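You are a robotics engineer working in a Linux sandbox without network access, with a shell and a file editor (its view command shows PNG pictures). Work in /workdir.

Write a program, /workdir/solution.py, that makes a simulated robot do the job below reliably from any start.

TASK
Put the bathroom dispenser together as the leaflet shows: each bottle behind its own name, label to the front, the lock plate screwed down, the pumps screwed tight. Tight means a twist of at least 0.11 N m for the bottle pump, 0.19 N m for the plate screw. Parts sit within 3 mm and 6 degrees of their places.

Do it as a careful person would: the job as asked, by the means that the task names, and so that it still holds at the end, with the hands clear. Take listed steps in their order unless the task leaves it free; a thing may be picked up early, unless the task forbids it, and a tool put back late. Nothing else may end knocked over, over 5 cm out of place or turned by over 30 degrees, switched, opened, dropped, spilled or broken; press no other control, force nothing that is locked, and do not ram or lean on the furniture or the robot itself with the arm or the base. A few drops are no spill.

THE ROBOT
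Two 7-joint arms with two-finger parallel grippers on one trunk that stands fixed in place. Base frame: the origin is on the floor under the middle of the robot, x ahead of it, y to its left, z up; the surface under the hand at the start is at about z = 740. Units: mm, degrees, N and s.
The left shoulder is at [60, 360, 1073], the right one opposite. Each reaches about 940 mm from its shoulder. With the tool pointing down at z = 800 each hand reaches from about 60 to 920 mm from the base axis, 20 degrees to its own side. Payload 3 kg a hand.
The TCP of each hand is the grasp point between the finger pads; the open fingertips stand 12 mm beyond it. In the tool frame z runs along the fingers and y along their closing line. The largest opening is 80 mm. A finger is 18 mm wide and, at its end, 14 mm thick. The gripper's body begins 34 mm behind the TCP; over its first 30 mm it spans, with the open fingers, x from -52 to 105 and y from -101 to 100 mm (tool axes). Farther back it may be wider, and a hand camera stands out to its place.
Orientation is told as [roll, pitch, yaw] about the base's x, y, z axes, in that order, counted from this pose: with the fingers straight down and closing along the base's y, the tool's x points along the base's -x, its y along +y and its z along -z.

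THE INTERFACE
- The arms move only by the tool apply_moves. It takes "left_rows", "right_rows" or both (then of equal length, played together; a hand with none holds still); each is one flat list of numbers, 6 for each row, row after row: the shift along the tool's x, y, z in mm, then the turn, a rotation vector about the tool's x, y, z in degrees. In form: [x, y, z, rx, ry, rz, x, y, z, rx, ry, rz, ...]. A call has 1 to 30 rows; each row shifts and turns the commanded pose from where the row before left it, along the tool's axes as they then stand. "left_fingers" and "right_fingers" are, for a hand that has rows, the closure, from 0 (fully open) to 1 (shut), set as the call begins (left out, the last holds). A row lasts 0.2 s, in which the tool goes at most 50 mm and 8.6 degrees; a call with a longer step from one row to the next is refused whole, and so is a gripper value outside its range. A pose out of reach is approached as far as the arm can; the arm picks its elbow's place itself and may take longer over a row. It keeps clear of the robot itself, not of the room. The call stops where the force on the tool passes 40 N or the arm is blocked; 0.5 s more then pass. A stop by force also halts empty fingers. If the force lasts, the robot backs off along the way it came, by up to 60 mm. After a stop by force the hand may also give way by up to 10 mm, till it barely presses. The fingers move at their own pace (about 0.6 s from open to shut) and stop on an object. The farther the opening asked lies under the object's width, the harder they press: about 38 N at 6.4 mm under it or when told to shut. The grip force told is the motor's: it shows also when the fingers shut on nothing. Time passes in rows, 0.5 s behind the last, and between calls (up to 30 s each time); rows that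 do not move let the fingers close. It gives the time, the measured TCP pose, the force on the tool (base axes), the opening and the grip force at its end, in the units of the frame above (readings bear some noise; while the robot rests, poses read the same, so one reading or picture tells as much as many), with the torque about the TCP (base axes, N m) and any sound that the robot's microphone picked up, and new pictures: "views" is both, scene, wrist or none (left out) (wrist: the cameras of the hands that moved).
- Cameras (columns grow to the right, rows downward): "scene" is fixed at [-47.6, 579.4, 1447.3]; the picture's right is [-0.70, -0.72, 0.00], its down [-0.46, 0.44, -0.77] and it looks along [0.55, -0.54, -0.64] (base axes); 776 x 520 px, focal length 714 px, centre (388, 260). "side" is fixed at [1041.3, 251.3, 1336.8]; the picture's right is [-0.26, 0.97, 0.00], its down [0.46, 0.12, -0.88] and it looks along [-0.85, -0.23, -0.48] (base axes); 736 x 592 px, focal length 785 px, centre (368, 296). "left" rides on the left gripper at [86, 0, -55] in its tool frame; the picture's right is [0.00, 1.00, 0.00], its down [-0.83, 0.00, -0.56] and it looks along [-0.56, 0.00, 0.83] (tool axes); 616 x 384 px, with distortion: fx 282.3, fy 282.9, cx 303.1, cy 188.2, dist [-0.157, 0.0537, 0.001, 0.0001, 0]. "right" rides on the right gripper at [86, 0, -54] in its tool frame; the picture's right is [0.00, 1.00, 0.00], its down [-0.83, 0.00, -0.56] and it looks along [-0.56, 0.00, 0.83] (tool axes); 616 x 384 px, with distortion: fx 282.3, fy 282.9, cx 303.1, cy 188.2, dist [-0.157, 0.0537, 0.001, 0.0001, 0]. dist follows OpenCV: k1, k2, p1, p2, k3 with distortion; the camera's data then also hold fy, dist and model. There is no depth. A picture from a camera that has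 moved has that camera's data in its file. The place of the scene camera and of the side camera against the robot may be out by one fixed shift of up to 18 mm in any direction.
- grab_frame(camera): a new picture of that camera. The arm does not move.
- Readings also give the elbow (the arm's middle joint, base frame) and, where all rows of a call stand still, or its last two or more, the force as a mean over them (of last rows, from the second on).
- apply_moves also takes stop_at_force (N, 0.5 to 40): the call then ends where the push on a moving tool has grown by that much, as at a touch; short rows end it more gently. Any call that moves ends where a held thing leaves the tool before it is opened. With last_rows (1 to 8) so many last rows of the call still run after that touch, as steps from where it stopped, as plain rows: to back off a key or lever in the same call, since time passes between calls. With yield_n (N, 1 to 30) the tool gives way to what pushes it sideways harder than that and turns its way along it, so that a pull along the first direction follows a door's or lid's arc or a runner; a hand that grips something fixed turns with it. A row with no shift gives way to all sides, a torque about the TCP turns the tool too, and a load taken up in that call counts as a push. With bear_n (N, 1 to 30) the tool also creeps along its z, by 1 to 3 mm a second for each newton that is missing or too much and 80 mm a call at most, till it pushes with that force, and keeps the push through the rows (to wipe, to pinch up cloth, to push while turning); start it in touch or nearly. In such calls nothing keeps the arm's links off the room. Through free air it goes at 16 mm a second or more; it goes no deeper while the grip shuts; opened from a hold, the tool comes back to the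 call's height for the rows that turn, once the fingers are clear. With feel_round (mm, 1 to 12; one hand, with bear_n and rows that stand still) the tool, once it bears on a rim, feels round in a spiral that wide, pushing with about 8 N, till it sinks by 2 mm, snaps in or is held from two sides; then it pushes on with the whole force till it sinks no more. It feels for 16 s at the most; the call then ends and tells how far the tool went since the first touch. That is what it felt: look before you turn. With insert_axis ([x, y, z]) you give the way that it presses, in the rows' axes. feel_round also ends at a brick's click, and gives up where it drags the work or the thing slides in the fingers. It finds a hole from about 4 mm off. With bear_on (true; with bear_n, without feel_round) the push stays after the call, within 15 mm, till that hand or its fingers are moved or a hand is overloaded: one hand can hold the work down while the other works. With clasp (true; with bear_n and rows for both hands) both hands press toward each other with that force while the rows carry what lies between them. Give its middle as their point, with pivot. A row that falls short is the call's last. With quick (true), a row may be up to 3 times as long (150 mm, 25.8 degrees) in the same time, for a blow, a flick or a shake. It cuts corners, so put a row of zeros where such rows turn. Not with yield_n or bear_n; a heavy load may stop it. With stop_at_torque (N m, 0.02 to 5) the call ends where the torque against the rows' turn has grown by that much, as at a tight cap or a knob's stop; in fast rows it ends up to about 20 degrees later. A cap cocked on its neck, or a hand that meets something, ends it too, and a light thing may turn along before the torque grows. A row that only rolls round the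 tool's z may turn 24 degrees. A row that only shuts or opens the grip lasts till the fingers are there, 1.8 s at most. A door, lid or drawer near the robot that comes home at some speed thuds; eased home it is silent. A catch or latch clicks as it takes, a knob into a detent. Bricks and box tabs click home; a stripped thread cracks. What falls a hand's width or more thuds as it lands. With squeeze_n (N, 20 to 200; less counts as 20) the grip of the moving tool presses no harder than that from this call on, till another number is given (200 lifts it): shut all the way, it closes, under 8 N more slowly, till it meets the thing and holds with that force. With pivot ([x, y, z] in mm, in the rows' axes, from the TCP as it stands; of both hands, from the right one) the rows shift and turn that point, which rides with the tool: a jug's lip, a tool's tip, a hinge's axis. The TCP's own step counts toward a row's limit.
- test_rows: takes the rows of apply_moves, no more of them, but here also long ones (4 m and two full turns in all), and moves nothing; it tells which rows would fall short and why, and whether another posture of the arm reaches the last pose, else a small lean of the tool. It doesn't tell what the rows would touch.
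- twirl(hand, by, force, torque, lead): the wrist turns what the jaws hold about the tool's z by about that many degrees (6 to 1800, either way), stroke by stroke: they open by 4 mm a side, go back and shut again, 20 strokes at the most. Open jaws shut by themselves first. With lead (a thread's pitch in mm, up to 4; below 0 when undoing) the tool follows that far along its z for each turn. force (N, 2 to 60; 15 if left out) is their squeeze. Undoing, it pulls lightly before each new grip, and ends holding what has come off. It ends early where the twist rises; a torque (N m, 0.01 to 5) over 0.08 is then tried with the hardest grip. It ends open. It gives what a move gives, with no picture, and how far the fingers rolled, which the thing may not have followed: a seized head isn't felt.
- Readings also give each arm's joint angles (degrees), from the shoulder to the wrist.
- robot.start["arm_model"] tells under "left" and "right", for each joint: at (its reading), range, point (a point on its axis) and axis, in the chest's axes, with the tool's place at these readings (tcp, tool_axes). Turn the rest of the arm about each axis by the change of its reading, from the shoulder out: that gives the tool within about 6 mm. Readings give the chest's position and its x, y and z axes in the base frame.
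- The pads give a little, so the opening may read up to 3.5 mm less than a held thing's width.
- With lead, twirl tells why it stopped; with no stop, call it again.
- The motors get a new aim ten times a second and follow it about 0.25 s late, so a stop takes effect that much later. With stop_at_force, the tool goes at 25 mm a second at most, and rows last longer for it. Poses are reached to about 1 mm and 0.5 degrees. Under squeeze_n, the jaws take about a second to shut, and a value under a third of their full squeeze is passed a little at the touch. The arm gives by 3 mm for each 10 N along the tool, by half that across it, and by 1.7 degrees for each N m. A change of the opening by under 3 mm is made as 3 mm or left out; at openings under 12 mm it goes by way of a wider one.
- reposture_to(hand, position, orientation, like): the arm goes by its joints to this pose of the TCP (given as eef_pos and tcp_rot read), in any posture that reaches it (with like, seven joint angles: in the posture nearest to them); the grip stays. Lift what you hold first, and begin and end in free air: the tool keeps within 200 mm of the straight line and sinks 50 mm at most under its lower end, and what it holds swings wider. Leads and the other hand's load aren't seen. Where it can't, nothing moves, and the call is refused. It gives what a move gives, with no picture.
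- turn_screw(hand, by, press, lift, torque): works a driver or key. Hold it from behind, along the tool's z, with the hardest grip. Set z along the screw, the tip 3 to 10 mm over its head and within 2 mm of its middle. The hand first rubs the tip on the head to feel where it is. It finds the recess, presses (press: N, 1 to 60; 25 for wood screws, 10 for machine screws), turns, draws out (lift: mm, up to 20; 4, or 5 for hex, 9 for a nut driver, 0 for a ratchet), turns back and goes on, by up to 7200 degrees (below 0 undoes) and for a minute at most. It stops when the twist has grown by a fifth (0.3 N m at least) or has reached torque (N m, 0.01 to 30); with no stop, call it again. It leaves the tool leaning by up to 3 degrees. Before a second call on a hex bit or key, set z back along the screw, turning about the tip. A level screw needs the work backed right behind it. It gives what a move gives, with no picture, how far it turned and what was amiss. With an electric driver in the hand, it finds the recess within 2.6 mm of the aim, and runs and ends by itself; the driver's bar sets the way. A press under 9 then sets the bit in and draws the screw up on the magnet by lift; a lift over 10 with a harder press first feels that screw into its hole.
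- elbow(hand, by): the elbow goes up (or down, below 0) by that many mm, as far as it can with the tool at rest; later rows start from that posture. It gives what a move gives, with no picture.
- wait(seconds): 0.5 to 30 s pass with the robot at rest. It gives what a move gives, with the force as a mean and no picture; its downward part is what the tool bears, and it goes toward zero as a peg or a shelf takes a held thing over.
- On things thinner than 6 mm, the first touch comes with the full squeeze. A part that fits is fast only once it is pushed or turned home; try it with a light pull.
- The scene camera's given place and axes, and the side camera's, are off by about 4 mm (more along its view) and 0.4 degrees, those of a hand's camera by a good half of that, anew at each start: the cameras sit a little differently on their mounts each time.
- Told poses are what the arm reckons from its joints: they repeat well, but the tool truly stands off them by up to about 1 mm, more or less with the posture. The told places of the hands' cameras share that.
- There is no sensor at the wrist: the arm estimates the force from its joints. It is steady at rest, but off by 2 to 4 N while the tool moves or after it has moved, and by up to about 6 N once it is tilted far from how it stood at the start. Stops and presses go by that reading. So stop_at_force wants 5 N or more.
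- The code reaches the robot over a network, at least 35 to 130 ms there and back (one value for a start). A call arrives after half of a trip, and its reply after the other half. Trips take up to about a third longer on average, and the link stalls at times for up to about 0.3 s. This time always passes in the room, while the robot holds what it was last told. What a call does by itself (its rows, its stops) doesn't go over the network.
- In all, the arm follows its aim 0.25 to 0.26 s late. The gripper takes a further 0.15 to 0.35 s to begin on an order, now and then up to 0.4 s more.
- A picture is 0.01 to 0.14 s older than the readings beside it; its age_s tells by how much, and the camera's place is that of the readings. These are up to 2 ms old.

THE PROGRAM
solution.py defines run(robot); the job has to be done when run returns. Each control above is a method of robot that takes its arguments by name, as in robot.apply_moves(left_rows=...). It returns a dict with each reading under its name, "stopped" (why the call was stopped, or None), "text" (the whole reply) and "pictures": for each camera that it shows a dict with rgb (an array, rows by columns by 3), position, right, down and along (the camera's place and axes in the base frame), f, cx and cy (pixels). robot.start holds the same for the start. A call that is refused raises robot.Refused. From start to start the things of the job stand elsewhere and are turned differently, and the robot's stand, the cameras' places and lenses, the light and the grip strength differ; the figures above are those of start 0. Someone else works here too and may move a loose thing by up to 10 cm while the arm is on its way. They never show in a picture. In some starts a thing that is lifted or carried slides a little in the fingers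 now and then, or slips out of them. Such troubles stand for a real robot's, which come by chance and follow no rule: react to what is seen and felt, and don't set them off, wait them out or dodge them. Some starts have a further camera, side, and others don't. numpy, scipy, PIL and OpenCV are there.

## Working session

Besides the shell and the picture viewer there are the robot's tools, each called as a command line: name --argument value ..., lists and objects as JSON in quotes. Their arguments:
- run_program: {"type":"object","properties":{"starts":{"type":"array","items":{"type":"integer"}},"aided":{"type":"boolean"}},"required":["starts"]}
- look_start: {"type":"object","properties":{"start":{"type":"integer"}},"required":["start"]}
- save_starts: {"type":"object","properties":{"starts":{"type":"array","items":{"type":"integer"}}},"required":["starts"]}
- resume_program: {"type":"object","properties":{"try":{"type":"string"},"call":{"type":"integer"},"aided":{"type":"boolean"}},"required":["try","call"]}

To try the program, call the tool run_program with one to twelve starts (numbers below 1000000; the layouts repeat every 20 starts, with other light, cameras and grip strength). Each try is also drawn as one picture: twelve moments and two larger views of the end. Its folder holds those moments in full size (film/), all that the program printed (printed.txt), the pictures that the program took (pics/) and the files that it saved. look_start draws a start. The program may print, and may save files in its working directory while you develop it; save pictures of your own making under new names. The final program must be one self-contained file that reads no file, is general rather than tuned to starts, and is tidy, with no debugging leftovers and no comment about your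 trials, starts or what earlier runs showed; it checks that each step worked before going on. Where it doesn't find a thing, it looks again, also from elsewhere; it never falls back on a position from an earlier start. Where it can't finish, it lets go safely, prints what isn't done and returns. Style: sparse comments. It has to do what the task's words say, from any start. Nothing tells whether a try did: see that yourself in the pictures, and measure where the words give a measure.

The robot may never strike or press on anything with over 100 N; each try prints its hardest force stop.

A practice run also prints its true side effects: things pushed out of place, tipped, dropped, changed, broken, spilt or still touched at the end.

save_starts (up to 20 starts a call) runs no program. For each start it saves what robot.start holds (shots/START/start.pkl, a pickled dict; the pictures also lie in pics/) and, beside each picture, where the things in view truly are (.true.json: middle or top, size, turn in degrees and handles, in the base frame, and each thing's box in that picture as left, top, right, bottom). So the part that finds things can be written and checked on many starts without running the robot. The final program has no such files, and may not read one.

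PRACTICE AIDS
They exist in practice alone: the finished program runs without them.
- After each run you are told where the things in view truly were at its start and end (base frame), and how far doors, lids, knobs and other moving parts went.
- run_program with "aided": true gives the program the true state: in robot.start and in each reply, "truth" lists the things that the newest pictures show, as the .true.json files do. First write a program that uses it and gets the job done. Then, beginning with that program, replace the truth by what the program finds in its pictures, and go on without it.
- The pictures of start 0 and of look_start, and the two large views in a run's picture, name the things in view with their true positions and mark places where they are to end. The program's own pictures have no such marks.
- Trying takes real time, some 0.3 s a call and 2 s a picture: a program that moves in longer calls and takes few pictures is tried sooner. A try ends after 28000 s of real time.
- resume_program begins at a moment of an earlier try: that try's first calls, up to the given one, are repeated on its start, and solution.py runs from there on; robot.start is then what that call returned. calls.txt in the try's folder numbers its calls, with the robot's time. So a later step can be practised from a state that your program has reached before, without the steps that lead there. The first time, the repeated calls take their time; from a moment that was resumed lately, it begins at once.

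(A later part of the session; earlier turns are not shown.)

```bash
cd /workdir; sed -n 291,600p dev/src/g_job.py
```

```text
            raise Trouble("the lock plate does not lie on its posts")
        self.done.add(self.plate)

    def spare(self, things, used, place):
        """The handiest of the things that are not used up."""
        def handiness(thing):
            plan = thing.found and not thing.held and self.plan(thing, anything)
            away = norm((thing.p - place)[:2])
            return not thing.held, not thing.found, away > 10, not plan, thing.fallen, away + 50 * (plan.cost if plan else 0)

        return min((thing for thing in things if thing not in used.values()), key=handiness)

    def set_screw(self, screw, y):
        """Stands a screw in a post. Returns the hand, which still holds it."""
        seats = turned(self.plate.seat(0, y, PLATE_THICKNESS + SCREW_LOOSE))
        hand = self.fetch(screw, self.to_seats(screw, seats, 105))
        seat, height = hand.easiest(seats), SCREW_LENGTH - SCREW_LOOSE + 5
        hand.hover(seat, height)
        for _ in range(3):
            view = hand.view()
            hand.check(screw, view)
            guess = self.plate.at(0, y, PLATE_THICKNESS)
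            error = centre_of(HOLE, guess, view, "screw hole") - guess
            self.plate.pose = self.plate.p + error, self.plate.R
            hand.settle(raised(hand.holding_at(seat.pose), height), screw.local[0], 0.3)
            if norm(error) < 1:
                break
        hand.lower_in(seat.pose, 1.3)
        return hand

    def start_screw(self, y):
        """Runs a screw down with the fingers. One that lies is first stood up in the post that a level hand gets at."""
        screw = self.spare(self.screws, self.screw_in, self.plate.at(0, y, 0))
        self.find(screw)
        upending = screw.fallen
        hand = self.set_screw(screw, max(POSTS) if upending else y)
        hand.leave(self.plate)
        if not upending:
            hand.press(4); st(hand, "pressed")
            for _ in range(3):
                hand.twirl(760, SCREW_PITCH); st(hand, "twirled")
            hand.go(backed(hand.aim, 10), step=8.0)
            hand.grip(0)
            head = self.plate.at(0, y, PLATE_THICKNESS + SCREW_HEAD)
            hand.sink((head + Z * (FINGERTIP - 2), hand.aim[1]), 6, 2.0)
            proud = hand.press(4) - FINGERTIP - head[2]; log("proud", proud)
            screw.pose = upright(head)
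            if proud > 3.5:
                raise Trouble("the screw does not go down")
            self.screw_in[y] = screw
        hand.withdraw(hand.grasp.opening)

    def stroke_start(self, hand, screw):
        """The yaw from which the wrist can turn a whole stroke clockwise."""
        return hand.yaw_for(screw.p, hand.WRIST_MID) + STROKE / 2

    def driving_room(self, hand, screw):
        start = self.stroke_start(hand, screw)
        return hand.room([(screw.p + Z * 220, pointing(start - turn)) for turn in np.linspace(0, STROKE, 4)]).min()

    def take_driver(self, screw):
        """Brings the screwdriver end-on into a hand that can turn the screw."""
        rooms = {hand: min(self.driving_room(hand, screw) for screw in self.screws if screw not in self.done) for hand in self.hands}
        users = [hand for hand in self.hands if rooms[hand] > 10] or [max(self.hands, key=lambda h: self.driving_room(h, screw))]
        log("rooms", list(rooms.values()))
        if self.driver.held and (self.driver.carrier.other if self.driver.crosswise else self.driver.carrier) not in users:
            self.return_driver()
        if not self.driver.held:
            self.find(self.driver)
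            self.driver_home = self.driver_home or Thing(None, self.driver.pose)
            self.driver_side = self.fetch(self.driver, self.to_hands(dict.fromkeys(users, DRIVER.grasps))).grasp
        if self.driver.crosswise:
            self.hand_over(self.driver, DRIVER.grasps)
        return self.driver.carrier

    def return_driver(self):
        if not self.driver.held:
            self.find(self.driver)
            self.fetch(self.driver, self.to_seats(self.driver, [self.driver_home], STEEP))
        if not self.driver.crosswise:
            self.hand_over(self.driver, [self.driver_side])
        self.driver.carrier.put_in(self.driver_home, 15, 4)
        if not self.confirm(self.driver):
            raise Trouble("the screwdriver does not lie where it was put")
        self.driver_home = None

    @property
    def tip(self):
        """The tip of the held screwdriver, in the tool's frame."""
        return carry(self.driver.local, DRIVER_TIP)

    def shift_tip(self, tip):
        """Swings and slides the screwdriver in the fingers so that its tip is here."""
        R = spin(swing_between(self.driver.local[1][:, 2], unit(tip))) @ self.driver.local[1]
        self.driver.local = tip - R @ DRIVER_TIP, R

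    def aim_bit(self, hand, screw):
        """Locates the bit and the screw's head in one picture."""
        view = hand.view()
        hand.check(self.plate, view)
        view.moving.clear()
        bit = Thing(BIT, (self.driver.at(*DRIVER_TIP), self.driver.R), "bit")
        if fit(bit, [view], (), vec(4, 2, 0, 0, 0, 0), hand.pose[1]) < GOOD_MATCH:
            raise Trouble("the screwdriver's bit is not where it was")
        self.shift_tip(carry(inverse(hand.pose), bit.p))
        if fit(screw, [view], [self.plate], vec(2, 2, 0, 0, 0, 0), reaches=(3, 2, 2)) < GOOD_MATCH:
            raise Trouble("the screw's head does not show")

    def gauge_bit(self, hand):
        """Touches the plate with the bit, which tells how far along the camera's ray it is."""
        hand.press(4, 5)
        eye, tip = hand.lens.mount[0], self.tip
        deeper = self.driver.at(*DRIVER_TIP)[2] - self.plate.at(0, 0, PLATE_THICKNESS)[2]
        if abs(deeper) > 8:
            raise Trouble("the screwdriver's bit does not reach the plate where it should")
        self.shift_tip(tip + (tip - eye) * deeper / (tip - eye)[2])

    def stroke(self, hand):
        """Turns the screwdriver as far as the wrist goes. Returns whether the screw holds against it."""
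        def turn(rows, step, rest=0, **options):
            return hand.play([[0, 0, 0, *unit(self.tip) * step]] * rows + [STILL] * rest, pivot=self.tip, bear_n=9, **options)

        start = hand.pose[1]
        for _ in range(3):
            left = STROKE - turn_since(start, hand.pose[1])
            stopped = left > 12 and turn(int(left / 6.2), 6.2, stop_at_torque=0.35); self.say("turn %s left %.0f" % (bool(stopped), left))
            if not stopped:
                break
            twists = [0]
            while len(twists) < 6:
                turn(1, 3, 2); self.say("step")
                twists.append(hand.read("torque")[2])
                if np.mean(twists[-2:]) > SCREW_TWIST:
                    return True
        return False

    def say(self, tag):
        hand = self.driver.carrier; screw = min(self.screws, key=lambda s: norm(s.p - hand.pose[0]))
        log("@", tag, self.driver.at(*DRIVER_TIP) - screw.p, "tip", self.tip, "Tz", hand.read("torque")[2], "F", hand.read("wrist_force"), vs_truth(screw))

    def tighten_screw(self, y):
        screw = self.screw_in[y]
        hand = self.take_driver(screw)
        start = pointing(self.stroke_start(hand, screw))
        beside = 11 * start[:, 1] * np.sign(start[:, 1] @ (self.plate.p - screw.p))
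        screw.pose = self.plate.seat(0, y, PLATE_THICKNESS + SCREW_HEAD).pose

        def over(offset):
            R = spin(swing_between(start @ unit(self.tip), -Z)) @ start
            return screw.p + offset - R @ self.tip, R

        hand.other.park()
        hand.reach(over(beside + Z * 14))
        hand.check(self.driver)
        self.aim_bit(hand, screw)
        hand.settle(over(beside + Z * 2), self.tip)
        self.gauge_bit(hand); self.say("plate")
        for shift in (0, 0, 0.7, -0.7, 0, 0):
            hand.go(over(beside + Z * 5))
            self.aim_bit(hand, screw)
            hand.settle(over(shift * start[:, 0] + Z * 3), self.tip, 0.25); self.say("over")
            hand.press(9, 5); self.say("down")
            tight = self.stroke(hand)
            hand.play([[*unit(self.tip) * -11, 0, 0, 0], STILL]); self.say("lift")
            if tight:
                self.done.add(screw)
                return hand.go(hand.above(hand.aim))
        raise Trouble("the screw does not get tight")

    def set_pump(self, bottle):
        """Stands a pump in a bottle. It will be tight after whole turns, so its nozzle has to point to the front now."""
        seat = bottle.seat(0, 0, BOTTLE_HEIGHT + PUMP_LOOSE, yaw=wrap(self.holder.yaw - bottle.yaw))
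        pump = self.spare(self.pumps, self.pump_on, bottle.p)
        self.find(pump)
        if pump.fallen:
            self.stand_up(pump, turned(seat))
        if not pump.held:
            self.read_nozzle(pump)
        for _ in range(3):
            self.fetch(pump, self.to_seats(pump, [seat])).put_in(seat, PUMP_TUBE - PUMP_LOOSE + 10, 3)
            pump.pose = upright(at_height(pump.p, seat.p[2]), pump.yaw)
            self.read_nozzle(pump)
            if abs(wrap(pump.yaw - self.holder.yaw)) < 3.5:
                break
        self.pump_on[bottle], self.to_turn[pump] = pump, 360 * PUMP_TURNS

    def turn_pump(self, hand, pump):
        """One stroke on the collar. At the thread's end it goes on a little, and returns the twist felt there."""
        angle, last = np.clip(self.to_turn[pump], 20, 180), self.to_turn[pump] < 190
        start = min((pointing(pump.yaw + half) for half in (0, 180)),
                    key=lambda R: abs(hand.wrist_angle(pump.p, R) - hand.side * angle / 2 - hand.WRIST_MID))
        over = pump.p + Z * 50, start
        if norm(hand.aim[0] - over[0]) > 10:
            hand.reach(over, 50)
        hand.go(over)
        hand.check(pump)
        hand.settle((pump.p + Z * 50, start))
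        if hand.sink((pump.p, start), step=8.0):
            raise Trouble("the fingers met something on their way to the pump")
        if hand.grip(0, PUMP.squeeze) < 28:
            raise Trouble("the pump was not gripped well")
        top, twists = hand.press(4, 2), [0]
        hand.roll(angle, 20, bear_n=4, stop_at_torque=0.8)
        for _ in range(4 * last):
            hand.play([[0, 0, 0, 0, 0, 4], STILL], bear_n=4)
            twists.append(hand.read("torque")[2])
        sunk, turned = top - hand.pose[0][2], turn_since(start, hand.pose[1]); log("@ stroke", sunk, turned, twists)
        self.to_turn[pump] -= turned
        pump.pose = pump.p - Z * PUMP_PITCH * turned / 360, spin(Z * -turned) @ pump.R
        hand.grip(50)
        hand.go((pump.p + Z * 50, hand.aim[1]), step=20.0)
        if turned > 150 and sunk < 0.2 * PUMP_PITCH:
            self.to_turn[pump] += turned
            raise Trouble("the pump does not go down its thread")
        return np.mean(twists[-3:])

    def tighten_pump(self, bottle):
        """It is tight when the wrist feels the twist and the nozzle stays behind the fingers."""
        pump = self.pump_on[bottle]
        hand = min(self.hands, key=lambda hand: norm(bottle.p - hand.shoulder) + 0.3 * norm(bottle.p - hand.aim[0]))
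        hand.other.park()
        for _ in range(12):
            twist = self.turn_pump(hand, pump)
            if self.to_turn[pump] < 0:
                lag = self.read_nozzle(pump); log("@ lag", lag, twist, vs_truth(pump))
                if lag > 7 and twist > PUMP_TWIST:
                    return self.done.add(pump)
        raise Trouble("the pump does not get tight")

    def pending(self):
        """The steps that are still to do, in their order. The plate is taken before the middle bottle hems it in."""
        if not self.pocket:
            yield "find the parts", self.survey
        first, middle, last = sorted(self.bottles, key=lambda bottle: self.pocket.get(bottle, 0))
        for bottle in (first, last, middle):
            if bottle is middle and self.plate not in self.done and (self.plate.crosswise or not self.plate.held):
                yield "take the lock plate", self.take_plate
            if bottle not in self.done:
                yield f"seat the {bottle.name}", partial(self.seat_bottle, bottle)
        if self.plate not in self.done:
            yield "lay the lock plate", self.lay_plate
        for side, y in zip(("right", "left"), sorted(POSTS)):
            if y not in self.screw_in:
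                yield f"put in the {side} screw", partial(self.start_screw, y)
        for side, y in zip(("right", "left"), sorted(POSTS)):
            if self.screw_in.get(y) not in self.done:
                yield f"tighten the {side} screw", partial(self.tighten_screw, y)
        if self.driver_home:
            yield "put the screwdriver back", self.return_driver
        for bottle in (first, middle, last):
            if bottle not in self.pump_on:
                yield f"put a pump on the {bottle.name}", partial(self.set_pump, bottle)
            if self.pump_on.get(bottle) not in self.done:
                yield f"tighten the pump on the {bottle.name}", partial(self.tighten_pump, bottle)
        if self.board not in self.done:
            yield "clear the hands", self.clear

    def clear(self):
        for hand in self.hands:
            hand.park()
        self.done.add(self.board)

    def recover(self):
        """Brings both hands into free air, and takes stock of what they hold and of the holder."""
        for hand in sorted(self.hands, key=lambda hand: bool(hand.load)):
            hand.retreat()
        for hand in self.hands:
            if hand.load:
                hand.find_load()
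        if self.pocket:
            self.find(self.holder)

    def assemble(self):
        tries, shaken = Counter(), False
        while max(tries.values(), default=0) < TRIES:
            name = "bring the hands into the open"
            try:
                if shaken:
                    self.recover()
                name, step = next(self.pending(), (None, None))
                if not step:
                    return
                checkpoint(self, name)
                step()
                shaken = False
            except Trouble as trouble:
                print(f"Could not {name}: {trouble}.")
                tries[name] += 1
                shaken = True
```

resume_program --try "034_start42" --call 161 --aided true

```text
start 42: the program ran to its end; ended at 1612 s after 598 calls; force stops 0; side effects: none; picture: runs/035_start42/film.png
truly, at the start (base frame, mm): shampoo dispenser bottle middle [303.0, 200.0, 817.0], turned -90.0 degrees; shower gel dispenser bottle middle [434.0, 210.0, 817.0], turned 135.0 degrees; lotion dispenser bottle middle [355.0, 97.0, 817.0], turned -70.0 degrees; lock plate middle [358.0, -100.0, 764.0], turned -90.0 degrees; bottle pump middle [301.0, -305.0, 823.0], turned -90.0 degrees; bottle pump middle [341.0, -395.0, 823.0], turned -90.0 degrees; bottle pump middle [431.0, -325.0, 823.0], turned -90.0 degrees; plate screw middle [278.0, 45.0, 762.0], turned -90.0 degrees; plate screw middle [278.0, -15.0, 762.0], turned -90.0 degrees; dispenser leaflet middle [635.0, -100.0, 873.0], turned -90.0 degrees; dispenser holder middle [463.0, -100.0, 811.0], turned -90.0 degrees; dispenser job board middle [378.0, -100.0, 800.0], turned -90.0 degrees; cross screwdriver middle [278.0, -160.0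, 765.0], turned -90.0 degrees
truly, at the end (base frame, mm): shampoo dispenser bottle middle [461.0, -30.0, 829.0], turned -91.0 degrees; shower gel dispenser bottle middle [461.0, -100.0, 829.0], turned -91.0 degrees; lotion dispenser bottle middle [460.0, -170.0, 829.0], turned -91.0 degrees; lock plate middle [461.0, -99.0, 875.0], turned -90.0 degrees; bottle pump middle [454.0, -30.0, 860.0], turned -91.0 degrees; bottle pump middle [454.0, -100.0, 860.0], turned -89.0 degrees; bottle pump middle [454.0, -170.0, 860.0], turned -92.0 degrees; plate screw middle [461.0, 22.0, 873.0], turned 106.0 degrees; plate screw middle [460.0, -222.0, 873.0], turned -50.0 degrees
Could not lay the lock plate: the lock plate slipped out of the fingers.
Could not put in the left screw: the lock plate is not where it was.
Could not bring the hands into the open: the left arm was stopped: stopped in row 4 (left hand): the held thing left the tool; the commanded pose is now the measured one.
Could not put a pump on the shampoo bottle: the pump was not found.
```

```bash
cd /workdir/runs/035_start42; grep -n -E "=====|PRINT|>>|plan|^ *[0-9]* # (shift|find|spot)" log.txt | cut -c1-170 | head -120
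```

```text
1: ===== lay the lock plate call 161
3: # find holder call 161
4: 273 PRINT Could not lay the lock plate: the lock plate slipped out of the fingers.
5: 281 # find holder call 170
8: 286 ===== take the lock plate call 173
10: 286 # find lock plate call 173
14: 297 # spot lock plate   call 179
48: 311   plan lock plate ('2.37', 'right', 'yaw 88') 0.5s
57: 324 ===== lay the lock plate call 192
59: 324 # find holder call 192
85: 348    >> stopped in row 5 (right hand): the force on the tool changed by as much as was asked; the commanded pose now lies on the row's lin
88: 368    >> the right tool went since the first touch: [0.3, -2.4, 0.7]
91: 372    >> stopped in row 9 (right hand): the force on the tool changed by as much as was asked; the commanded pose now lies on the row's lin
97: 378 ===== put in the right screw call 218
99: 378   plan screw ('2.75', 'left', 'yaw 180') 0.1s
100: 378   plan screw ('2.65', 'right', 'yaw -0') 0.1s
101: 378 # find screw call 218
105: 381   plan screw ('2.80', 'right', 'yaw -0') 0.4s
130: 406    >> stopped in row 5 (right hand): the force on the tool changed by as much as was asked; the commanded pose now lies on the row's lin
133: 416    >> the right tool went since the first touch: [-2.5, 2.4, -8.8]
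134: 416    >> stopped in row 2 (right hand): it sank and bears again, or is held from two sides; the commanded pose is now the measured one
135: 417    >> stopped in row 3 (right hand): the force on the tool changed by as much as was asked; the commanded pose now lies on the row's lin
139: 468    >> fingers rolled: 760.0
140: 468    >> strokes: 5
142: 525    >> fingers rolled: 760.0
143: 525    >> strokes: 6
145: 575    >> fingers rolled: 760.0
146: 575    >> strokes: 6
148: 579    >> stopped in row 6 (right hand): the force on the tool changed by as much as was asked; the commanded pose now lies on the row's lin
152: 583 ===== put in the left screw call 254
154: 583   plan screw ('2.75', 'left', 'yaw 180') 0.1s
155: 583 # find screw call 254
159: 592   plan screw ('2.90', 'left', 'yaw 180') 0.4s
173: 609 PRINT Could not put in the left screw: the lock plate is not where it was.
177: 616 # find holder call 277
178: 618    >> heard: thud
179: 618    >> stopped in row 4 (left hand): the held thing left the tool; the commanded pose is now the measured one
180: 618 PRINT Could not bring the hands into the open: the left arm was stopped: stopped in row 4 (left hand): the held thing left the tool; the commanded pose is now th
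181: 624 # find holder call 284
184: 634 ===== put in the left screw call 288
186: 634 # find screw call 288
190: 649 # spot screw   call 295
223: 667 # spot screw   call 301
257: 674   plan screw ('0.15', 'left', 'yaw -157') 0.4s
282: 702    >> stopped in row 11 (left hand): the force on the tool changed by as much as was asked; the commanded pose now lies on the row's lin
285: 707    >> the left tool went since the first touch: [-0.6, 0.2, 0.0]
286: 707    >> stopped in row 2 (left hand): it sank and bears again, or is held from two sides; the commanded pose is now the measured one
287: 709    >> stopped in row 3 (left hand): the force on the tool changed by as much as was asked; the commanded pose now lies on the row's line
291: 759    >> fingers rolled: 760.0
292: 759    >> strokes: 6
294: 809    >> fingers rolled: 760.0
295: 809    >> strokes: 5
297: 857    >> fingers rolled: 760.0
298: 857    >> strokes: 5
300: 861    >> stopped in row 6 (left hand): the force on the tool changed by as much as was asked; the commanded pose now lies on the row's line
304: 865 ===== tighten the right screw call 339
308: 865 # find screwdriver call 339
312: 878   plan screwdriver ('1.05', 'left', 'yaw -91 z92 lean20 open50') 0.1s
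353: 968    >> stopped in row 22 (right hand): the torque grew by the amount asked; the commanded pose is now the measured one
358: 972 ===== tighten the left screw call 399
377: 993    >> stopped in row 15 (right hand): the torque grew by the amount asked; the commanded pose is now the measured one
383: 998 ===== put the screwdriver back call 418
400:1041    >> stopped in row 10 (left hand): the force on the tool changed by as much as was asked; the commanded pose now lies on the row's lin
406:1047 ===== put a pump on the lotion bottle call 445
408:1047   plan pump ('0.40', 'right', 'yaw -0') 0.1s
409:1047   plan pump ('2.86', 'right', 'yaw -0') 0.1s
410:1047   plan pump None 0.0s
411:1047 # find pump call 445
418:1062   plan pump ('0.40', 'right', 'yaw -1') 0.1s
445:1103 ===== tighten the pump on the lotion bottle call 480
471:1183 ===== put a pump on the shower gel bottle call 530
473:1183   plan pump ('2.86', 'right', 'yaw -0') 0.1s
474:1183   plan pump None 0.0s
475:1183 # find pump call 530
482:1193   plan pump ('2.85', 'right', 'yaw -3') 0.1s
503:1220    >> stopped in row 5 (right hand): the force on the tool changed by as much as was asked; the commanded pose now lies on the row's lin
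510:1230 ===== tighten the pump on the shower gel bottle call 559
536:1313 ===== put a pump on the shampoo bottle call 613
538:1313   plan pump ('4.08', 'right', 'yaw -0') 0.0s
539:1313 # find pump call 613
545:1328 # spot pump   call 621
585:1356 # spot pump   call 629
624:1384 # spot pump   call 637
661:1413 # spot pump   call 645
692:1413 PRINT Could not put a pump on the shampoo bottle: the pump was not found.
693:1436 # find holder call 654
696:1444 ===== put a pump on the shampoo bottle call 657
698:1444 # find pump call 657
702:1456 # spot pump   call 663
743:1477   plan pump ('4.07', 'right', 'yaw 0') 0.1s
762:1510    >> stopped in row 5 (right hand): the force on the tool changed by as much as was asked; the commanded pose now lies on the row's lin
769:1521 ===== tighten the pump on the shampoo bottle call 702
795:1606 ===== clear the hands call 757
```

View /workdir/runs/035_start42/film.png

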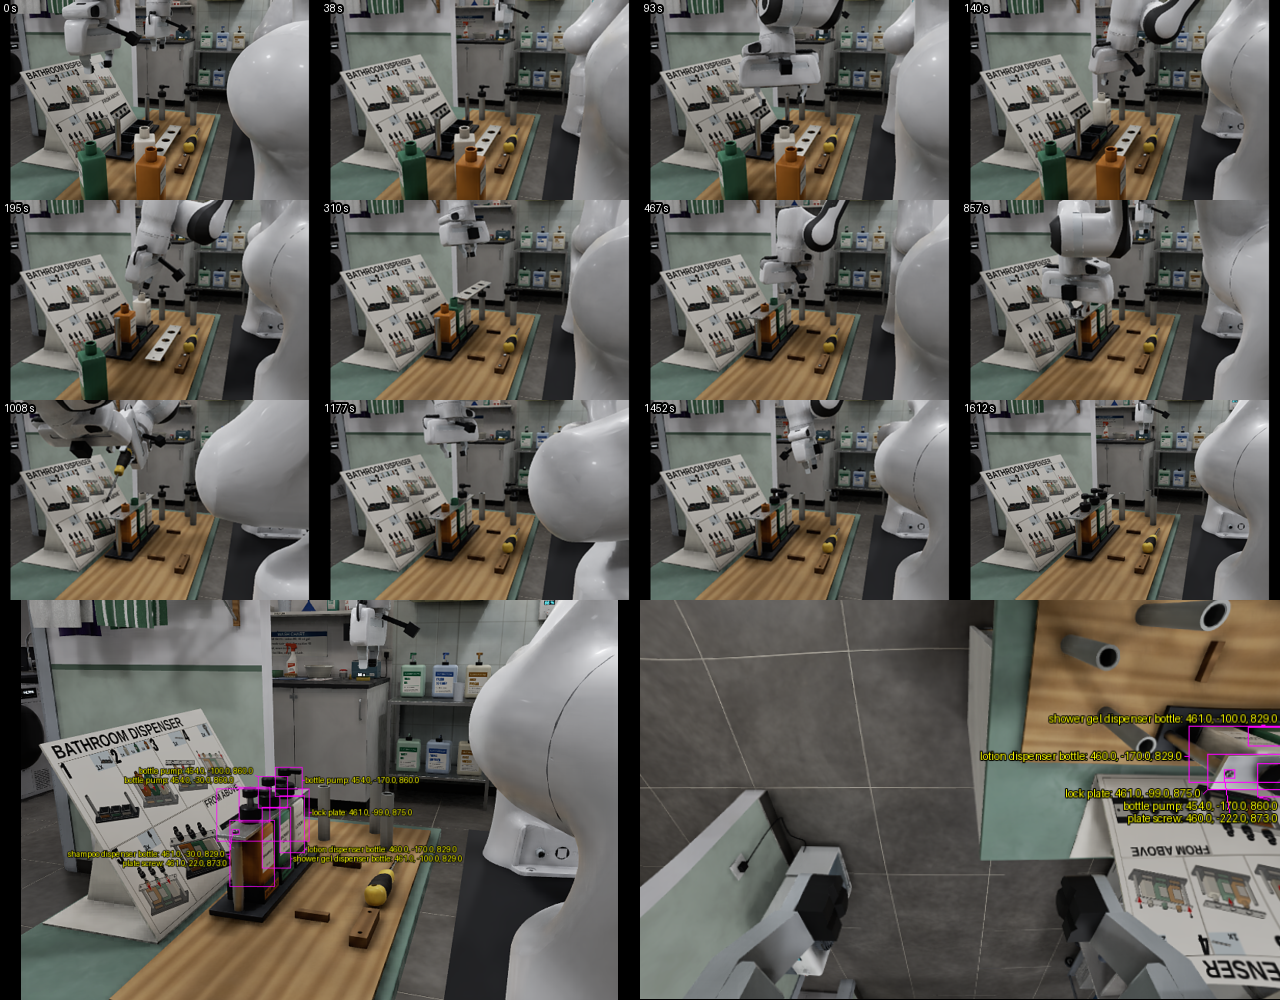

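```bash
cd /workdir/runs/035_start42; sed -n '165,183p;222,224p;250,304p' log.txt | cut -c1-200
```

```text
 601   settle -> None l [277.6  44.1 793.7] [0.0, 0.1, 179.9] F [0.9, -0.8, 2.3] Tz 0.11 w 19.7
 602   sink -> False l [277.6  44.4 778.3] [0.0, 0.1, 179.9] F [1.3, -0.5, 3.7] Tz 0.09 w 19.7
 604   close_on -> None l [277.7  44.3 778.4] [0.0, 0.1, 179.9] F [1.4, -0.6, 3.7] Tz 0.1 w 8.2
 606 # hover   call 268
 609  view 69 left [469.1  19.4 941.4] [0.0, 0.0, 178.0] q [  54    8  -14  130    3   43 -144] elb [ 149  273 1375]
 609   fit screw      m0.84 v69 [469.9  19.4 932.9] yaw -2.0 tilt 0.0 d [ 0.5 -0.   0. ] 0.0 HELD | err   0.9  -0.6   0.9 tyaw -2 tilt 1
 609   fit screw      m0.93 v69 [469.7  19.4 933.2] yaw -2.0 tilt 4.6 d [0.3 0.  0.3] 4.6 HELD | err   1.3  -0.6   1.2 tyaw -2 tilt 1
 609   fit lock plate m0.32 v69 [ 462.5 -102.6  871.7] yaw -2.1 tilt 0.0 d [-3.1  0.2  0. ] 0.4  | err   1.5  -1.6  -0.8 tyaw 0 tilt 0
 609 PRINT Could not put in the left screw: the lock plate is not where it was.
 616  view 70 left [468.9  18.9 971.8] [0.0, 0.0, 178.1] q [  53    5  -14  128    2   47 -143] elb [ 139  286 1381]
 616   fit screw      m0.86 v70 [470.8  18.8 963.2] yaw -1.9 tilt 0.0 d [ 1.2 -0.1 -0.1] 0.0 HELD | err   1.8  -1.2   0.2 tyaw -2 tilt 1
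 616   fit screw      m0.92 v70 [468.8  18.9 961.6] yaw -1.9 tilt 0.5 d [-0.9  0.  -1.7] 0.5 HELD | err  -0.3  -1.1  -1.4 tyaw -2 tilt 1
 616 # find holder call 277
 618    >> heard: thud
 618    >> stopped in row 4 (left hand): the held thing left the tool; the commanded pose is now the measured one
 618 PRINT Could not bring the hands into the open: the left arm was stopped: stopped in row 4 (left hand): the held thing left the tool; the commanded pose is now the measured one.
 624 # find holder call 284
 634  view 71 right [410.8 -73.8 931.6] [-0.1, -14.2, -30.1] q [-21  -9  64 148 -10  32  81] elb [  72 -285 1391]
 634   fit holder     m0.92 v71 [ 462.9 -101.2  749.7] yaw -0.4 tilt 0.0 d [-0.6 -0.2  0. ] 0.2  | err   0.9  -1.2   1.7 tyaw 0 tilt 0
 667  view 77 left [434.2 216.7 988.9] [-0.1, -14.3, -120.1] q [  20  -17   -3  150   16   52 -115] elb [  50  368 1399]
 667 # spot screw   call 301
 667   fit screw      m0.00 v75,76,77 [276.6 -13.1 769.7] yaw -0.2 tilt 0.0 d [-2.1  1.9  0. ] 0.0  | err -143.4 -167.1   3.7 tyaw -2 tilt 0
 667   fit screw      m0.16 v75,76,77 [521.5 188.1 763.7] yaw 82.2 tilt 76.7 d [ -0.2  -0.5 -11.5] 10.2  | err 100.5  26.4   3.8 tyaw -2 tilt 0
 667   fit screw      m0.23 v75,76,77 [466.5   4.7 897.6] yaw 44.9 tilt 74.9 d [-19.3 -23.4 -17.5] 4.3  | err  41.0 -154.8 137.6 tyaw -2 tilt 0
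 667   fit screw      m0.40 v75,76,77 [478.5  17.  914.7] yaw -88.3 tilt 70.9 d [12.3 18.9 13.4] 4.5  | err  58.3 -129.5 154.1 tyaw -2 tilt 0
 667   fit screw      m0.62 v75,76,77 [420.4 152.6 765.5] yaw -126.6 tilt 37.2 d [2.1 3.1 2.1] 22.5  | err   3.2   2.5   1.2 tyaw -2 tilt 0
 674  view 78 left [480.8 189.2 931. ] [-0.2, -14.0, -150.0] q [  22    1   -4  138   14   51 -141] elb [ 145  330 1387]
 674   fit screw      m0.95 v78 [421.4 154.3 764.9] yaw -157.4 tilt 2.9 d [0.2 0.9 0. ] 0.0  | err   1.7   0.5  -1.1 tyaw -2 tilt 0
 674 # fetch screw  call 303
 674   plan screw ('0.15', 'left', 'yaw -157') 0.4s
 674 # pick screw  call 303
 678  view 79 left [420.7 154.  930.6] [-0.6, 2.8, -157.4] q [  26   -9    4  153   -3   35 -124] elb [  85  341 1398]
 678   fit screw      m0.69 v79 [420.7 153.3 764.9] yaw -157.4 tilt 2.9 d [-0.7 -1.   0. ] 0.0  | err   1.0  -0.5  -1.1 tyaw -2 tilt 0
 680  view 80 left [420.3 153.6 788.8] [-0.6, 2.8, -157.5] q [  27   16    1  152  -15   11 -115] elb [ 208  283 1354]
 680   fit screw      m0.88 v80 [420.1 153.1 764.9] yaw -157.4 tilt 2.9 d [-0.6 -0.2  0. ] 0.0  | err   0.4  -0.7  -1.1 tyaw -2 tilt 0
 682   settle -> None l [419.9 152.9 788.8] [-0.1, 2.7, -157.5] F [1.2, -0.8, 1.9] Tz 0.18 w 20.1
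 683   sink -> False l [420.1 152.5 774.5] [-0.1, 2.7, -157.5] F [0.7, -0.6, 4.6] Tz 0.12 w 20.1
 685   close_on -> None l [420.1 152.3 774.8] [-0.4, 2.8, -157.5] F [0.0, -0.4, 6.2] Tz 0.14 w 7.5
 688 # hover   call 314
 691  view 81 left [469.6  19.1 943.6] [0.0, 0.1, -151.9] q [  27    8   13  130   -3   43 -110] elb [ 160  288 1375]
 691   fit screw      m0.88 v81 [468.7  18.7 934. ] yaw -151.9 tilt 0.1 d [-0.7 -0.3  0. ] 0.0 HELD | err  -0.3  -1.3  -1.0 tyaw 3 tilt 2
 691   fit screw      m0.89 v81 [468.6  18.6 934.5] yaw -151.9 tilt 2.3 d [-0.8 -0.4  0.4] 2.2 HELD | err  -0.2  -1.3  -0.5 tyaw 3 tilt 2
 691   fit lock plate m0.97 v81 [ 460.3 -101.8  871.7] yaw 0.1 tilt 0.0 d [-4.7  1.1  0. ] 2.0  | err  -0.7  -0.8  -0.8 tyaw 0 tilt 0
 693   settle -> None l [460.7  20.5 907.8] [-0.1, 0.1, -149.9] F [0.2, -1.5, 2.3] Tz 0.21 w 7.5
 693  view 82 left [460.7  20.6 907.9] [-0.1, 0.1, -149.9] q [  28   11   12  132   -4   38 -107] elb [ 173  280 1369]
 693   fit screw      m0.77 v82 [459.3  19.8 898.3] yaw -149.9 tilt 0.1 d [-0.5 -0.3 -0. ] 0.0 HELD | err  -0.7  -2.2  -0.7 tyaw 5 tilt 2
 693   fit screw      m0.75 v82 [459.4  19.9 898.5] yaw -149.9 tilt 1.6 d [-0.4 -0.3  0.1] 1.5 HELD | err  -0.4  -2.0  -0.5 tyaw 5 tilt 2
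 693   fit lock plate m0.96 v82 [ 459.9 -102.2  871.7] yaw 0.0 tilt 0.0 d [-0.4 -0.3  0. ] 0.1  | err  -1.1  -1.2  -0.8 tyaw 0 tilt 0
 695   settle -> None l [460.8  20.5 906.9] [-0.1, 0.1, -150.0] F [-0.2, -0.4, 2.6] Tz 0.15 w 7.5
 696  view 83 left [461.2  20.6 907.4] [-0.1, 0.1, -149.9] q [  28   11   12  132   -4   38 -107] elb [ 174  280 1369]
 696   fit screw      m0.80 v83 [460.   19.9 897.8] yaw -149.9 tilt 0.1 d [ 0.2  0.1 -0. ] 0.0 HELD | err  -1.0  -2.1  -1.2 tyaw 5 tilt 2
 696   fit screw      m0.80 v83 [459.2  19.4 897.1] yaw -149.9 tilt 0.7 d [-0.6 -0.4 -0.7] 0.6 HELD | err  -1.8  -2.5  -1.9 tyaw 5 tilt 2
 696   fit screw hole m1.00 v83 [459.6  19.6 876.7] yaw 0.0 tilt 0.0 d [-0.3 -0.2  0. ] 0.0  | err  -1.4  -2.4 -14.8 tyaw 5 tilt 2
 699   settle -> None l [460.7  20.2 907.5] [-0.1, 0.1, -149.9] F [0.5, -1.0, 2.0] Tz 0.05 w 7.5
 702    >> stopped in row 11 (left hand): the force on the tool changed by as much as was asked; the commanded pose now lies on the row's lin
 702   sink -> True l [461.2  20.2 896.7] [-0.1, 0.1, -149.9] F [-0.1, -0.8, 3.4] Tz 0.09 w 7.5
 702   lower -> 1.4 l [461.2  20.2 896.7] [-0.1, 0.1, -149.9] F [-0.1, -0.8, 3.4] Tz 0.09 w 7.5
 707    >> the left tool went since the first touch: [-0.6, 0.2, 0.0]
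 707    >> stopped in row 2 (left hand): it sank and bears again, or is held from two sides; the commanded pose is now the measured one
 709    >> stopped in row 3 (left hand): the force on the tool changed by as much as was asked; the commanded pose now lies on the row's line
 709   sink -> True l [460.9  20.2 896.5] [0.5, 0.4, -150.0] F [3.1, -0.3, 2.8] Tz -0.03 w 7.5
 709   lower -> 1.2 l [460.9  20.2 896.5] [0.5, 0.4, -150.0] F [3.1, -0.3, 2.8] Tz -0.03 w 7.5
 710 pressed l [460.7  20.3 896.5] [0.6, 0.4, -150.0] F [3.9, -2.9, 2.3] Tz -0.04 w 7.5
 759    >> fingers rolled: 760.0
 759    >> strokes: 6
 759 twirled l [461.6  21.  895.2] [-0.3, 0.6, 169.4] F [-0.1, -0.8, 2.2] Tz 0.07 w 14.6
 809    >> fingers rolled: 760.0
 809    >> strokes: 5
 809 twirled l [461.2  21.2 893.8] [-0.4, 1.2, 128.4] F [0.1, 0.1, 1.0] Tz 0.04 w 14.6
 857    >> fingers rolled: 760.0
 857    >> strokes: 5
 857 twirled l [460.9  21.4 892.5] [-1.0, 0.2, 87.7] F [1.5, -0.1, 0.6] Tz 0.04 w 15.0
 861    >> stopped in row 6 (left hand): the force on the tool changed by as much as was asked; the commanded pose now lies on the row's line
 861   sink -> True l [460.   19.3 893.9] [-0.9, 0.2, 87.7] F [1.0, 0.7, 0.7] Tz -0.01 w 0.0
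 862 proud 0.9600938298010533
 862 # withdraw  call 336
 865 ===== tighten the right screw call 339
```

```bash
cd /workdir/runs/035_start42; sed -n '536,560p;580,588p;696,745p' log.txt | cut -c1-170
```

```text
1313 ===== put a pump on the shampoo bottle call 613
1313 # set_pump shampoo bottle call 613
1313   plan pump ('4.08', 'right', 'yaw -0') 0.0s
1313 # find pump call 613
1316  view 131 right [ 394.2 -307.3 1045.5] [0.2, -14.1, -180.0] q [  54  -36  -42  147  -19   77 -152] elb [  23 -505 1363]
1316   fit pump       m0.39 v131 [ 307.3 -303.5  862.7] yaw -0.2 tilt 0.0 d [-0.7  2.2  0. ] 0.0  | err  -0.2   1.5   0.2 tyaw 0 tilt 0
1318  view 132 right [ 413.3 -306.3  988.5] [0.2, -14.0, 180.0] q [  57  -28  -48  149  -19   66 -156] elb [  58 -476 1378]
1324  view 133 right [ 330.9 -305.4  965.2] [-0.2, 18.0, -0.2] q [ 20 -30 -12 162  -2  65  13] elb [ -16 -406 1387]
1328  view 134 right [ 357.5 -403.1  988.2] [0.1, -13.9, 120.1] q [  34  -48  -50  161  -26   66 -109] elb [ -70 -525 1323]
1328 # spot pump   call 621
1328   fit pump       m0.70 v132,133,134 [ 308.2 -304.3  862.7] yaw -0.2 tilt 0.0 d [0.7 0.9 0. ] 0.0  | err   0.7   0.8   0.2 tyaw 0 tilt 0
1328   fit pump       m0.11 v132,133,134 [ 345.1 -398.6  862.7] yaw -0.2 tilt 0.0 d [-2.1 -3.2  0. ] 0.0  | err  37.6 -93.5   0.2 tyaw 0 tilt 0
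1328   fit pump       m0.10 v132,133,134 [ 436.5 -324.7  862.7] yaw -0.2 tilt 0.0 d [-1.  1.  0.] 0.0  | err 129.0 -19.7   0.2 tyaw 0 tilt 0
1328   fit pump       m0.13 v132,133,134 [ 458.9 -167.9  905.2] yaw -0.9 tilt 0.0 d [-1.4  1.8 -0. ] 0.0  | err  -1.6   2.2   5.7 tyaw -2 tilt 0
1328   fit pump       m0.08 v132,133,134 [ 176.8 -370.4  766.2] yaw 120.5 tilt 90.0 d [ 2.7 -0.   0. ] 2.5  | err -99.0 -96.5 -59.5 tyaw 0 tilt 0
1328   fit pump       m0.07 v132,133,134 [ 169.7 -405.9  766.2] yaw -116.1 tilt 90.0 d [-0.2 -4.2  0. ] 3.9  | err -108.6 -68.0 -59.5 tyaw 0 tilt 0
1328   fit pump       m0.13 v132,133,134 [ 178.  -362.4  766.2] yaw 91.8 tilt 90.0 d [-2.4  1.8  0. ] 1.2  | err -115.9 -96.7 -59.5 tyaw 0 tilt 0
1328   fit pump       m0.06 v132,133,134 [ 172.5 -389.1  766.2] yaw -122.8 tilt 90.0 d [0.4 0.1 0. ] 0.2  | err -102.2 -54.1 -59.5 tyaw 0 tilt 0
1328   fit pump       m0.12 v132,133,134 [ 171.1 -383.6  766.2] yaw 96.5 tilt 90.0 d [-1.  -0.6  0. ] 2.5  | err -119.6 -117.1 -59.5 tyaw 0 tilt 0
1328   fit pump       m0.07 v132,133,134 [ 169.1 -408.9  766.2] yaw -115.5 tilt 90.0 d [1.3 1.2 0. ] 4.5  | err -109.5 -70.8 -59.5 tyaw 0 tilt 0
1328   fit pump       m0.19 v132,133,134 [ 354.8 -179.8  891.7] yaw -106.3 tilt 84.4 d [ 1.1  4.1 -7.7] 4.0  | err -82.5  26.0  25.3 tyaw -2 tilt 0
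1328   fit pump       m0.13 v132,133,134 [ 366.9 -185.8  884.8] yaw 98.7 tilt 111.0 d [ 2.8  5.  -4.9] 3.2  | err -87.0 -54.2  36.1 tyaw -2 tilt 0
1328   fit pump       m0.15 v132,133,134 [ 362.4 -169.2  901.3] yaw -86.5 tilt 66.8 d [-1.8  0.8 -2.2] 9.4  | err -93.2 -30.4  31.7 tyaw 1 tilt 0
1328   fit pump       m0.27 v132,133,134 [ 372.8 -200.   892.3] yaw -88.1 tilt 82.4 d [ 5.2  4.8 -7.1] 4.1  | err -82.1  10.1  33.5 tyaw -2 tilt 0
1328   fit pump       m0.24 v132,133,134 [ 361.2 -172.3  885.1] yaw -90.2 tilt 83.1 d [ 4.  -2.3 -1.2] 11.4  | err -93.5 -32.3  26.7 tyaw 1 tilt 0
1343  view 135 right [ 394.9 -305.9 1045.2] [-0.1, -13.9, 179.9] q [  63  -42  -49  146  -25   79 -146] elb [  37 -542 1343]
1343   fit pump       m0.45 v135 [ 307.4 -303.4  862.7] yaw -0.2 tilt 0.0 d [-0.8  0.9  0. ] 0.0  | err  -0.1   1.7   0.2 tyaw 0 tilt 0
1348  view 136 right [ 397.6 -308.  1013.1] [-0.2, 17.9, 30.1] q [ 34 -23 -21 148 -14  72  -8] elb [  31 -415 1394]
1354  view 137 right [ 489.6 -320.8  987.6] [0.1, -13.9, -179.9] q [  60  -10  -55  136   -8   64 -169] elb [ 114 -401 1392]
1356  view 138 right [ 433.6 -417.6  987.9] [-0.1, -14.0, 119.8] q [  36  -26  -49  149  -10   58 -122] elb [  22 -465 1380]
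1356 # spot pump   call 629
1356   fit pump       m0.72 v136,137,138 [ 307.6 -304.   862.7] yaw -0.2 tilt 0.0 d [0.  1.2 0. ] 0.0  | err   0.1   1.1   0.2 tyaw 0 tilt 0
1356   fit pump       m0.16 v136,137,138 [ 346.8 -399.7  862.7] yaw -0.2 tilt 0.0 d [-0.5 -4.3  0. ] 0.0  | err  39.3 -94.6   0.2 tyaw 0 tilt 0
1356   fit pump       m0.08 v136,137,138 [ 437.3 -328.2  862.7] yaw -0.2 tilt 0.0 d [-0.1 -2.5  0. ] 0.0  | err 129.8 -23.1   0.2 tyaw 0 tilt 0
1444 ===== put a pump on the shampoo bottle call 657
1444 # set_pump shampoo bottle call 657
1444 # find pump call 657
1446  view 147 right [ 331.4 -304.   963.8] [0.1, 18.1, 0.1] q [ 15 -29  -6 162   1  65  10] elb [ -17 -389 1389]
1453  view 148 right [ 393.7 -304.   963.5] [0.4, -14.1, -179.9] q [  49  -25  -41  154  -16   61 -158] elb [  49 -455 1385]
1456  view 149 right [ 356.7 -400.7  988.3] [0.0, -14.0, 119.9] q [  23  -41  -38  162  -14   62 -118] elb [ -66 -469 1354]
1456 # spot pump   call 663
1456   fit pump       m0.70 v147,148,149 [ 308.5 -304.4  862.7] yaw -0.2 tilt 0.0 d [1.  0.8 0. ] 0.0  | err   1.0   0.6   0.2 tyaw 0 tilt 0
1456   fit pump       m0.10 v147,148,149 [ 348.5 -396.2  862.7] yaw -0.2 tilt 0.0 d [ 1.3 -0.9  0. ] 0.0  | err  41.0 -91.2   0.2 tyaw 0 tilt 0
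1456   fit pump       m0.11 v147,148,149 [ 437.8 -324.7  862.7] yaw -0.2 tilt 0.0 d [0.3 1.  0. ] 0.0  | err 130.3 -19.6   0.2 tyaw 0 tilt 0
1456   fit pump       m0.50 v147,148,149 [ 457.2 -186.2  905.2] yaw -1.0 tilt 0.0 d [ -1.1 -17.3  -0. ] 0.0  | err  -3.3 -16.1   5.7 tyaw -2 tilt 0
1456   fit pump       m0.14 v147,148,149 [ 181.8 -361.4  766.2] yaw 89.0 tilt 90.0 d [-2.4  1.   0. ] 1.0  | err -114.0 -96.0 -59.5 tyaw 0 tilt 0
1456   fit pump       m0.07 v147,148,149 [ 168.8 -409.8  766.2] yaw -114.0 tilt 90.0 d [-0.7  0.7  0. ] 3.0  | err -110.7 -71.1 -59.5 tyaw 0 tilt 0
1456   fit pump       m0.06 v147,148,149 [ 176.8 -370.   766.2] yaw 118.6 tilt 90.0 d [-1.1 -1.4  0. ] 4.6  | err -100.1 -96.9 -59.5 tyaw 0 tilt 0
1456   fit pump       m0.06 v147,148,149 [ 169.9 -395.2  766.2] yaw -125.8 tilt 90.0 d [0.4 4.8 0. ] 2.8  | err -103.2 -61.6 -59.5 tyaw 0 tilt 0
1456   fit pump       m0.09 v147,148,149 [ 173.8 -395.7  766.2] yaw 72.2 tilt 90.0 d [ 0.  -1.9  0. ] 0.2  | err -133.7 -130.1 -59.5 tyaw 0 tilt 0
1456   fit pump       m0.06 v147,148,149 [ 173.2 -389.2  766.2] yaw -123.2 tilt 90.0 d [1.5 2.4 0. ] 0.2  | err -101.3 -54.4 -59.5 tyaw 0 tilt 0
1456   fit pump       m0.23 v147,148,149 [ 381.8 -173.9  902.7] yaw -71.5 tilt 66.5 d [-2.8  4.7 -0.8] 11.1  | err -88.2  27.3  23.4 tyaw -2 tilt 0
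1456   fit pump       m0.20 v147,148,149 [ 376.7 -163.6  893.2] yaw 97.7 tilt 91.2 d [-0.9  4.6 -3. ] 9.9  | err -77.3 -33.5  30.3 tyaw -2 tilt 0
1456   fit pump       m0.19 v147,148,149 [ 380.6 -229.4  919.2] yaw -81.3 tilt 58.0 d [-0.5  1.5 -2.9] 7.1  | err -72.2 -26.4  36.5 tyaw -2 tilt 0
1456   fit pump       m0.22 v147,148,149 [ 392.  -177.4  924.6] yaw -60.8 tilt 65.7 d [-3.1 -5.6  2.5] 26.3  | err -78.1  27.6  53.6 tyaw -2 tilt 0
1456   fit pump       m0.24 v147,148,149 [ 390.5 -203.1  903.4] yaw 92.1 tilt 86.9 d [ 2.5 -3.6 -2.8] 9.7  | err -68.3 -72.7  39.5 tyaw -2 tilt 0
1456   fit pump       m0.21 v147,148,149 [ 396.3 -243.7  933.7] yaw -76.2 tilt 58.2 d [-5.7  1.1 -2.4] 11.4  | err -59.4 -40.3  51.8 tyaw -2 tilt 0
1456   fit pump       m0.22 v147,148,149 [ 428.6 -365.7  939.5] yaw 134.1 tilt 48.4 d [ 2.3  4.3 -0.6] 19.9  | err 152.3 -76.9  89.5 tyaw 0 tilt 0
1456   fit pump       m0.15 v147,148,149 [ 377.7 -223.5  922.8] yaw 98.0 tilt 85.5 d [ 3.5 -3.1  6.7] 15.8  | err -65.9 -91.5  55.7 tyaw -2 tilt 0
1456   fit pump       m0.17 v147,148,149 [ 369.3 -182.1  908.5] yaw -88.7 tilt 64.9 d [-1.4 -3.4  5. ] 11.3  | err -86.5  26.4  37.5 tyaw -2 tilt 0
1456   fit pump       m0.15 v147,148,149 [ 382.6 -208.   906.2] yaw 106.2 tilt 108.4 d [-2.  -1.4  2.6] 4.4  | err -66.6 -76.3  56.6 tyaw -2 tilt 0
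1456   fit pump       m0.24 v147,148,149 [ 376.4 -158.8  895.8] yaw 108.1 tilt 99.9 d [-1.3  6.  -3.8] 11.6  | err -70.4 -28.0  38.9 tyaw -2 tilt 0
1456   fit pump       m0.17 v147,148,149 [ 381.5 -211.7  915.1] yaw -82.8 tilt 68.0 d [-6.6  1.7 -2.4] 11.7  | err -76.3  -2.9  46.3 tyaw -2 tilt 0
1456   fit pump       m0.17 v147,148,149 [ 386.7 -183.5  920.2] yaw -95.9 tilt 70.4 d [ 2.1 -4.8  2.7] 1.3  | err -63.4  25.7  53.1 tyaw -2 tilt 0
1456   fit pump       m0.20 v147,148,149 [ 387.5 -192.7  900.8] yaw -71.7 tilt 70.9 d [-0.6 -0.1 -2.7] 4.7  | err -83.7  10.1  25.7 tyaw -2 tilt 0
1456   fit pump       m0.19 v147,148,149 [ 377.4 -165.   899.2] yaw 86.3 tilt 77.7 d [-0.2  3.3 -0.1] 9.4  | err -84.4 -32.4  27.3 tyaw -2 tilt 0
1456   fit pump       m0.18 v147,148,149 [ 379.5 -195.6  904.8] yaw -78.5 tilt 68.2 d [ 1.8 -3.   1.3] 5.0  | err -82.2  12.7  36.1 tyaw -2 tilt 0
1456   fit pump       m0.18 v147,148,149 [ 389.7 -184.6  926.9] yaw -59.3 tilt 47.5 d [-1.8 -2.5  0.9] 13.2  | err -80.4  14.7  45.0 tyaw -2 tilt 0
1456   fit pump       m0.17 v147,148,149 [ 367.4 -171.   899.2] yaw 113.6 tilt 98.4 d [ 0.2  4.2 -0.3] 12.2  | err -65.9 -35.2  41.1 tyaw -2 tilt 0
1456   fit pump       m0.15 v147,148,149 [ 365.1 -191.   904.5] yaw -89.9 tilt 68.4 d [-2.1 -1.9  1. ] 8.9  | err -82.7  15.1  28.3 tyaw -2 tilt 0
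1456   fit pump       m0.18 v147,148,149 [ 373.9 -225.5  912.3] yaw -89.5 tilt 71.1 d [-3.8  1.9 -5.2] 14.9  | err -74.1 -18.4  38.5 tyaw -2 tilt 0
1456   fit pump       m0.27 v147,148,149 [ 402.7 -230.2  939.8] yaw -171.1 tilt 43.9 d [ 0.7  4.2 -0.2] 9.6  | err -60.6 -36.5  48.9 tyaw -2 tilt 0
1456   fit pump       m0.16 v147,148,149 [ 202.5 -171.2  913. ] yaw 148.2 tilt 99.4 d [ 9.3  0.5 -3.1] 11.6  | err -61.9 118.0  93.7 tyaw 0 tilt 0
1456   fit pump       m0.17 v147,148,149 [ 382.8 -208.8  913.9] yaw -97.7 tilt 75.2 d [-1.8  4.7  0.6] 9.9  | err -65.7   0.7  50.1 tyaw -2 tilt 0
1456   fit pump       m0.25 v147,148,149 [ 373.7 -167.   904.1] yaw -58.3 tilt 73.8 d [-3.9 -2.2  0.6] 11.6  | err -104.4  31.6  29.7 tyaw -2 tilt 0
1470  view 150 right [ 394.6 -305.4 1045.2] [0.0, -14.2, 180.0] q [  48  -33  -36  147  -15   76 -156] elb [  17 -481 1373]
1470   fit pump       m0.46 v150 [ 307.2 -303.4  862.7] yaw -0.2 tilt 0.0 d [-1.3  1.   0. ] 0.0  | err  -0.3   1.7   0.2 tyaw 0 tilt 0
1476  view 151 right [ 333.7 -287.7  991.8] [-0.2, 12.0, 30.1] q [ 17 -36  -1 163  -4  65 -11] elb [ -52 -396 1378]
1477  view 152 right [ 333.7 -287.7  991.8] [-0.2, 12.0, 30.1] q [ 17 -36  -1 163  -4  65 -11] elb [ -52 -396 1378]
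1477   fit pump       m0.84 v151,152 [ 308.2 -304.5  862.7] yaw -0.2 tilt 0.0 d [ 1.  -1.2  0. ] 0.0  | err   0.7   0.5   0.2 tyaw 0 tilt 0
1477 # fetch pump  call 669
1477   plan pump ('4.07', 'right', 'yaw 0') 0.1s
1477 # pick pump  call 669
1481  view 153 right [ 307.9 -305.2  965.1] [-0.2, 25.0, 0.0] q [ 11 -28  -1 161   4  72   8] elb [ -16 -377 1390]
```

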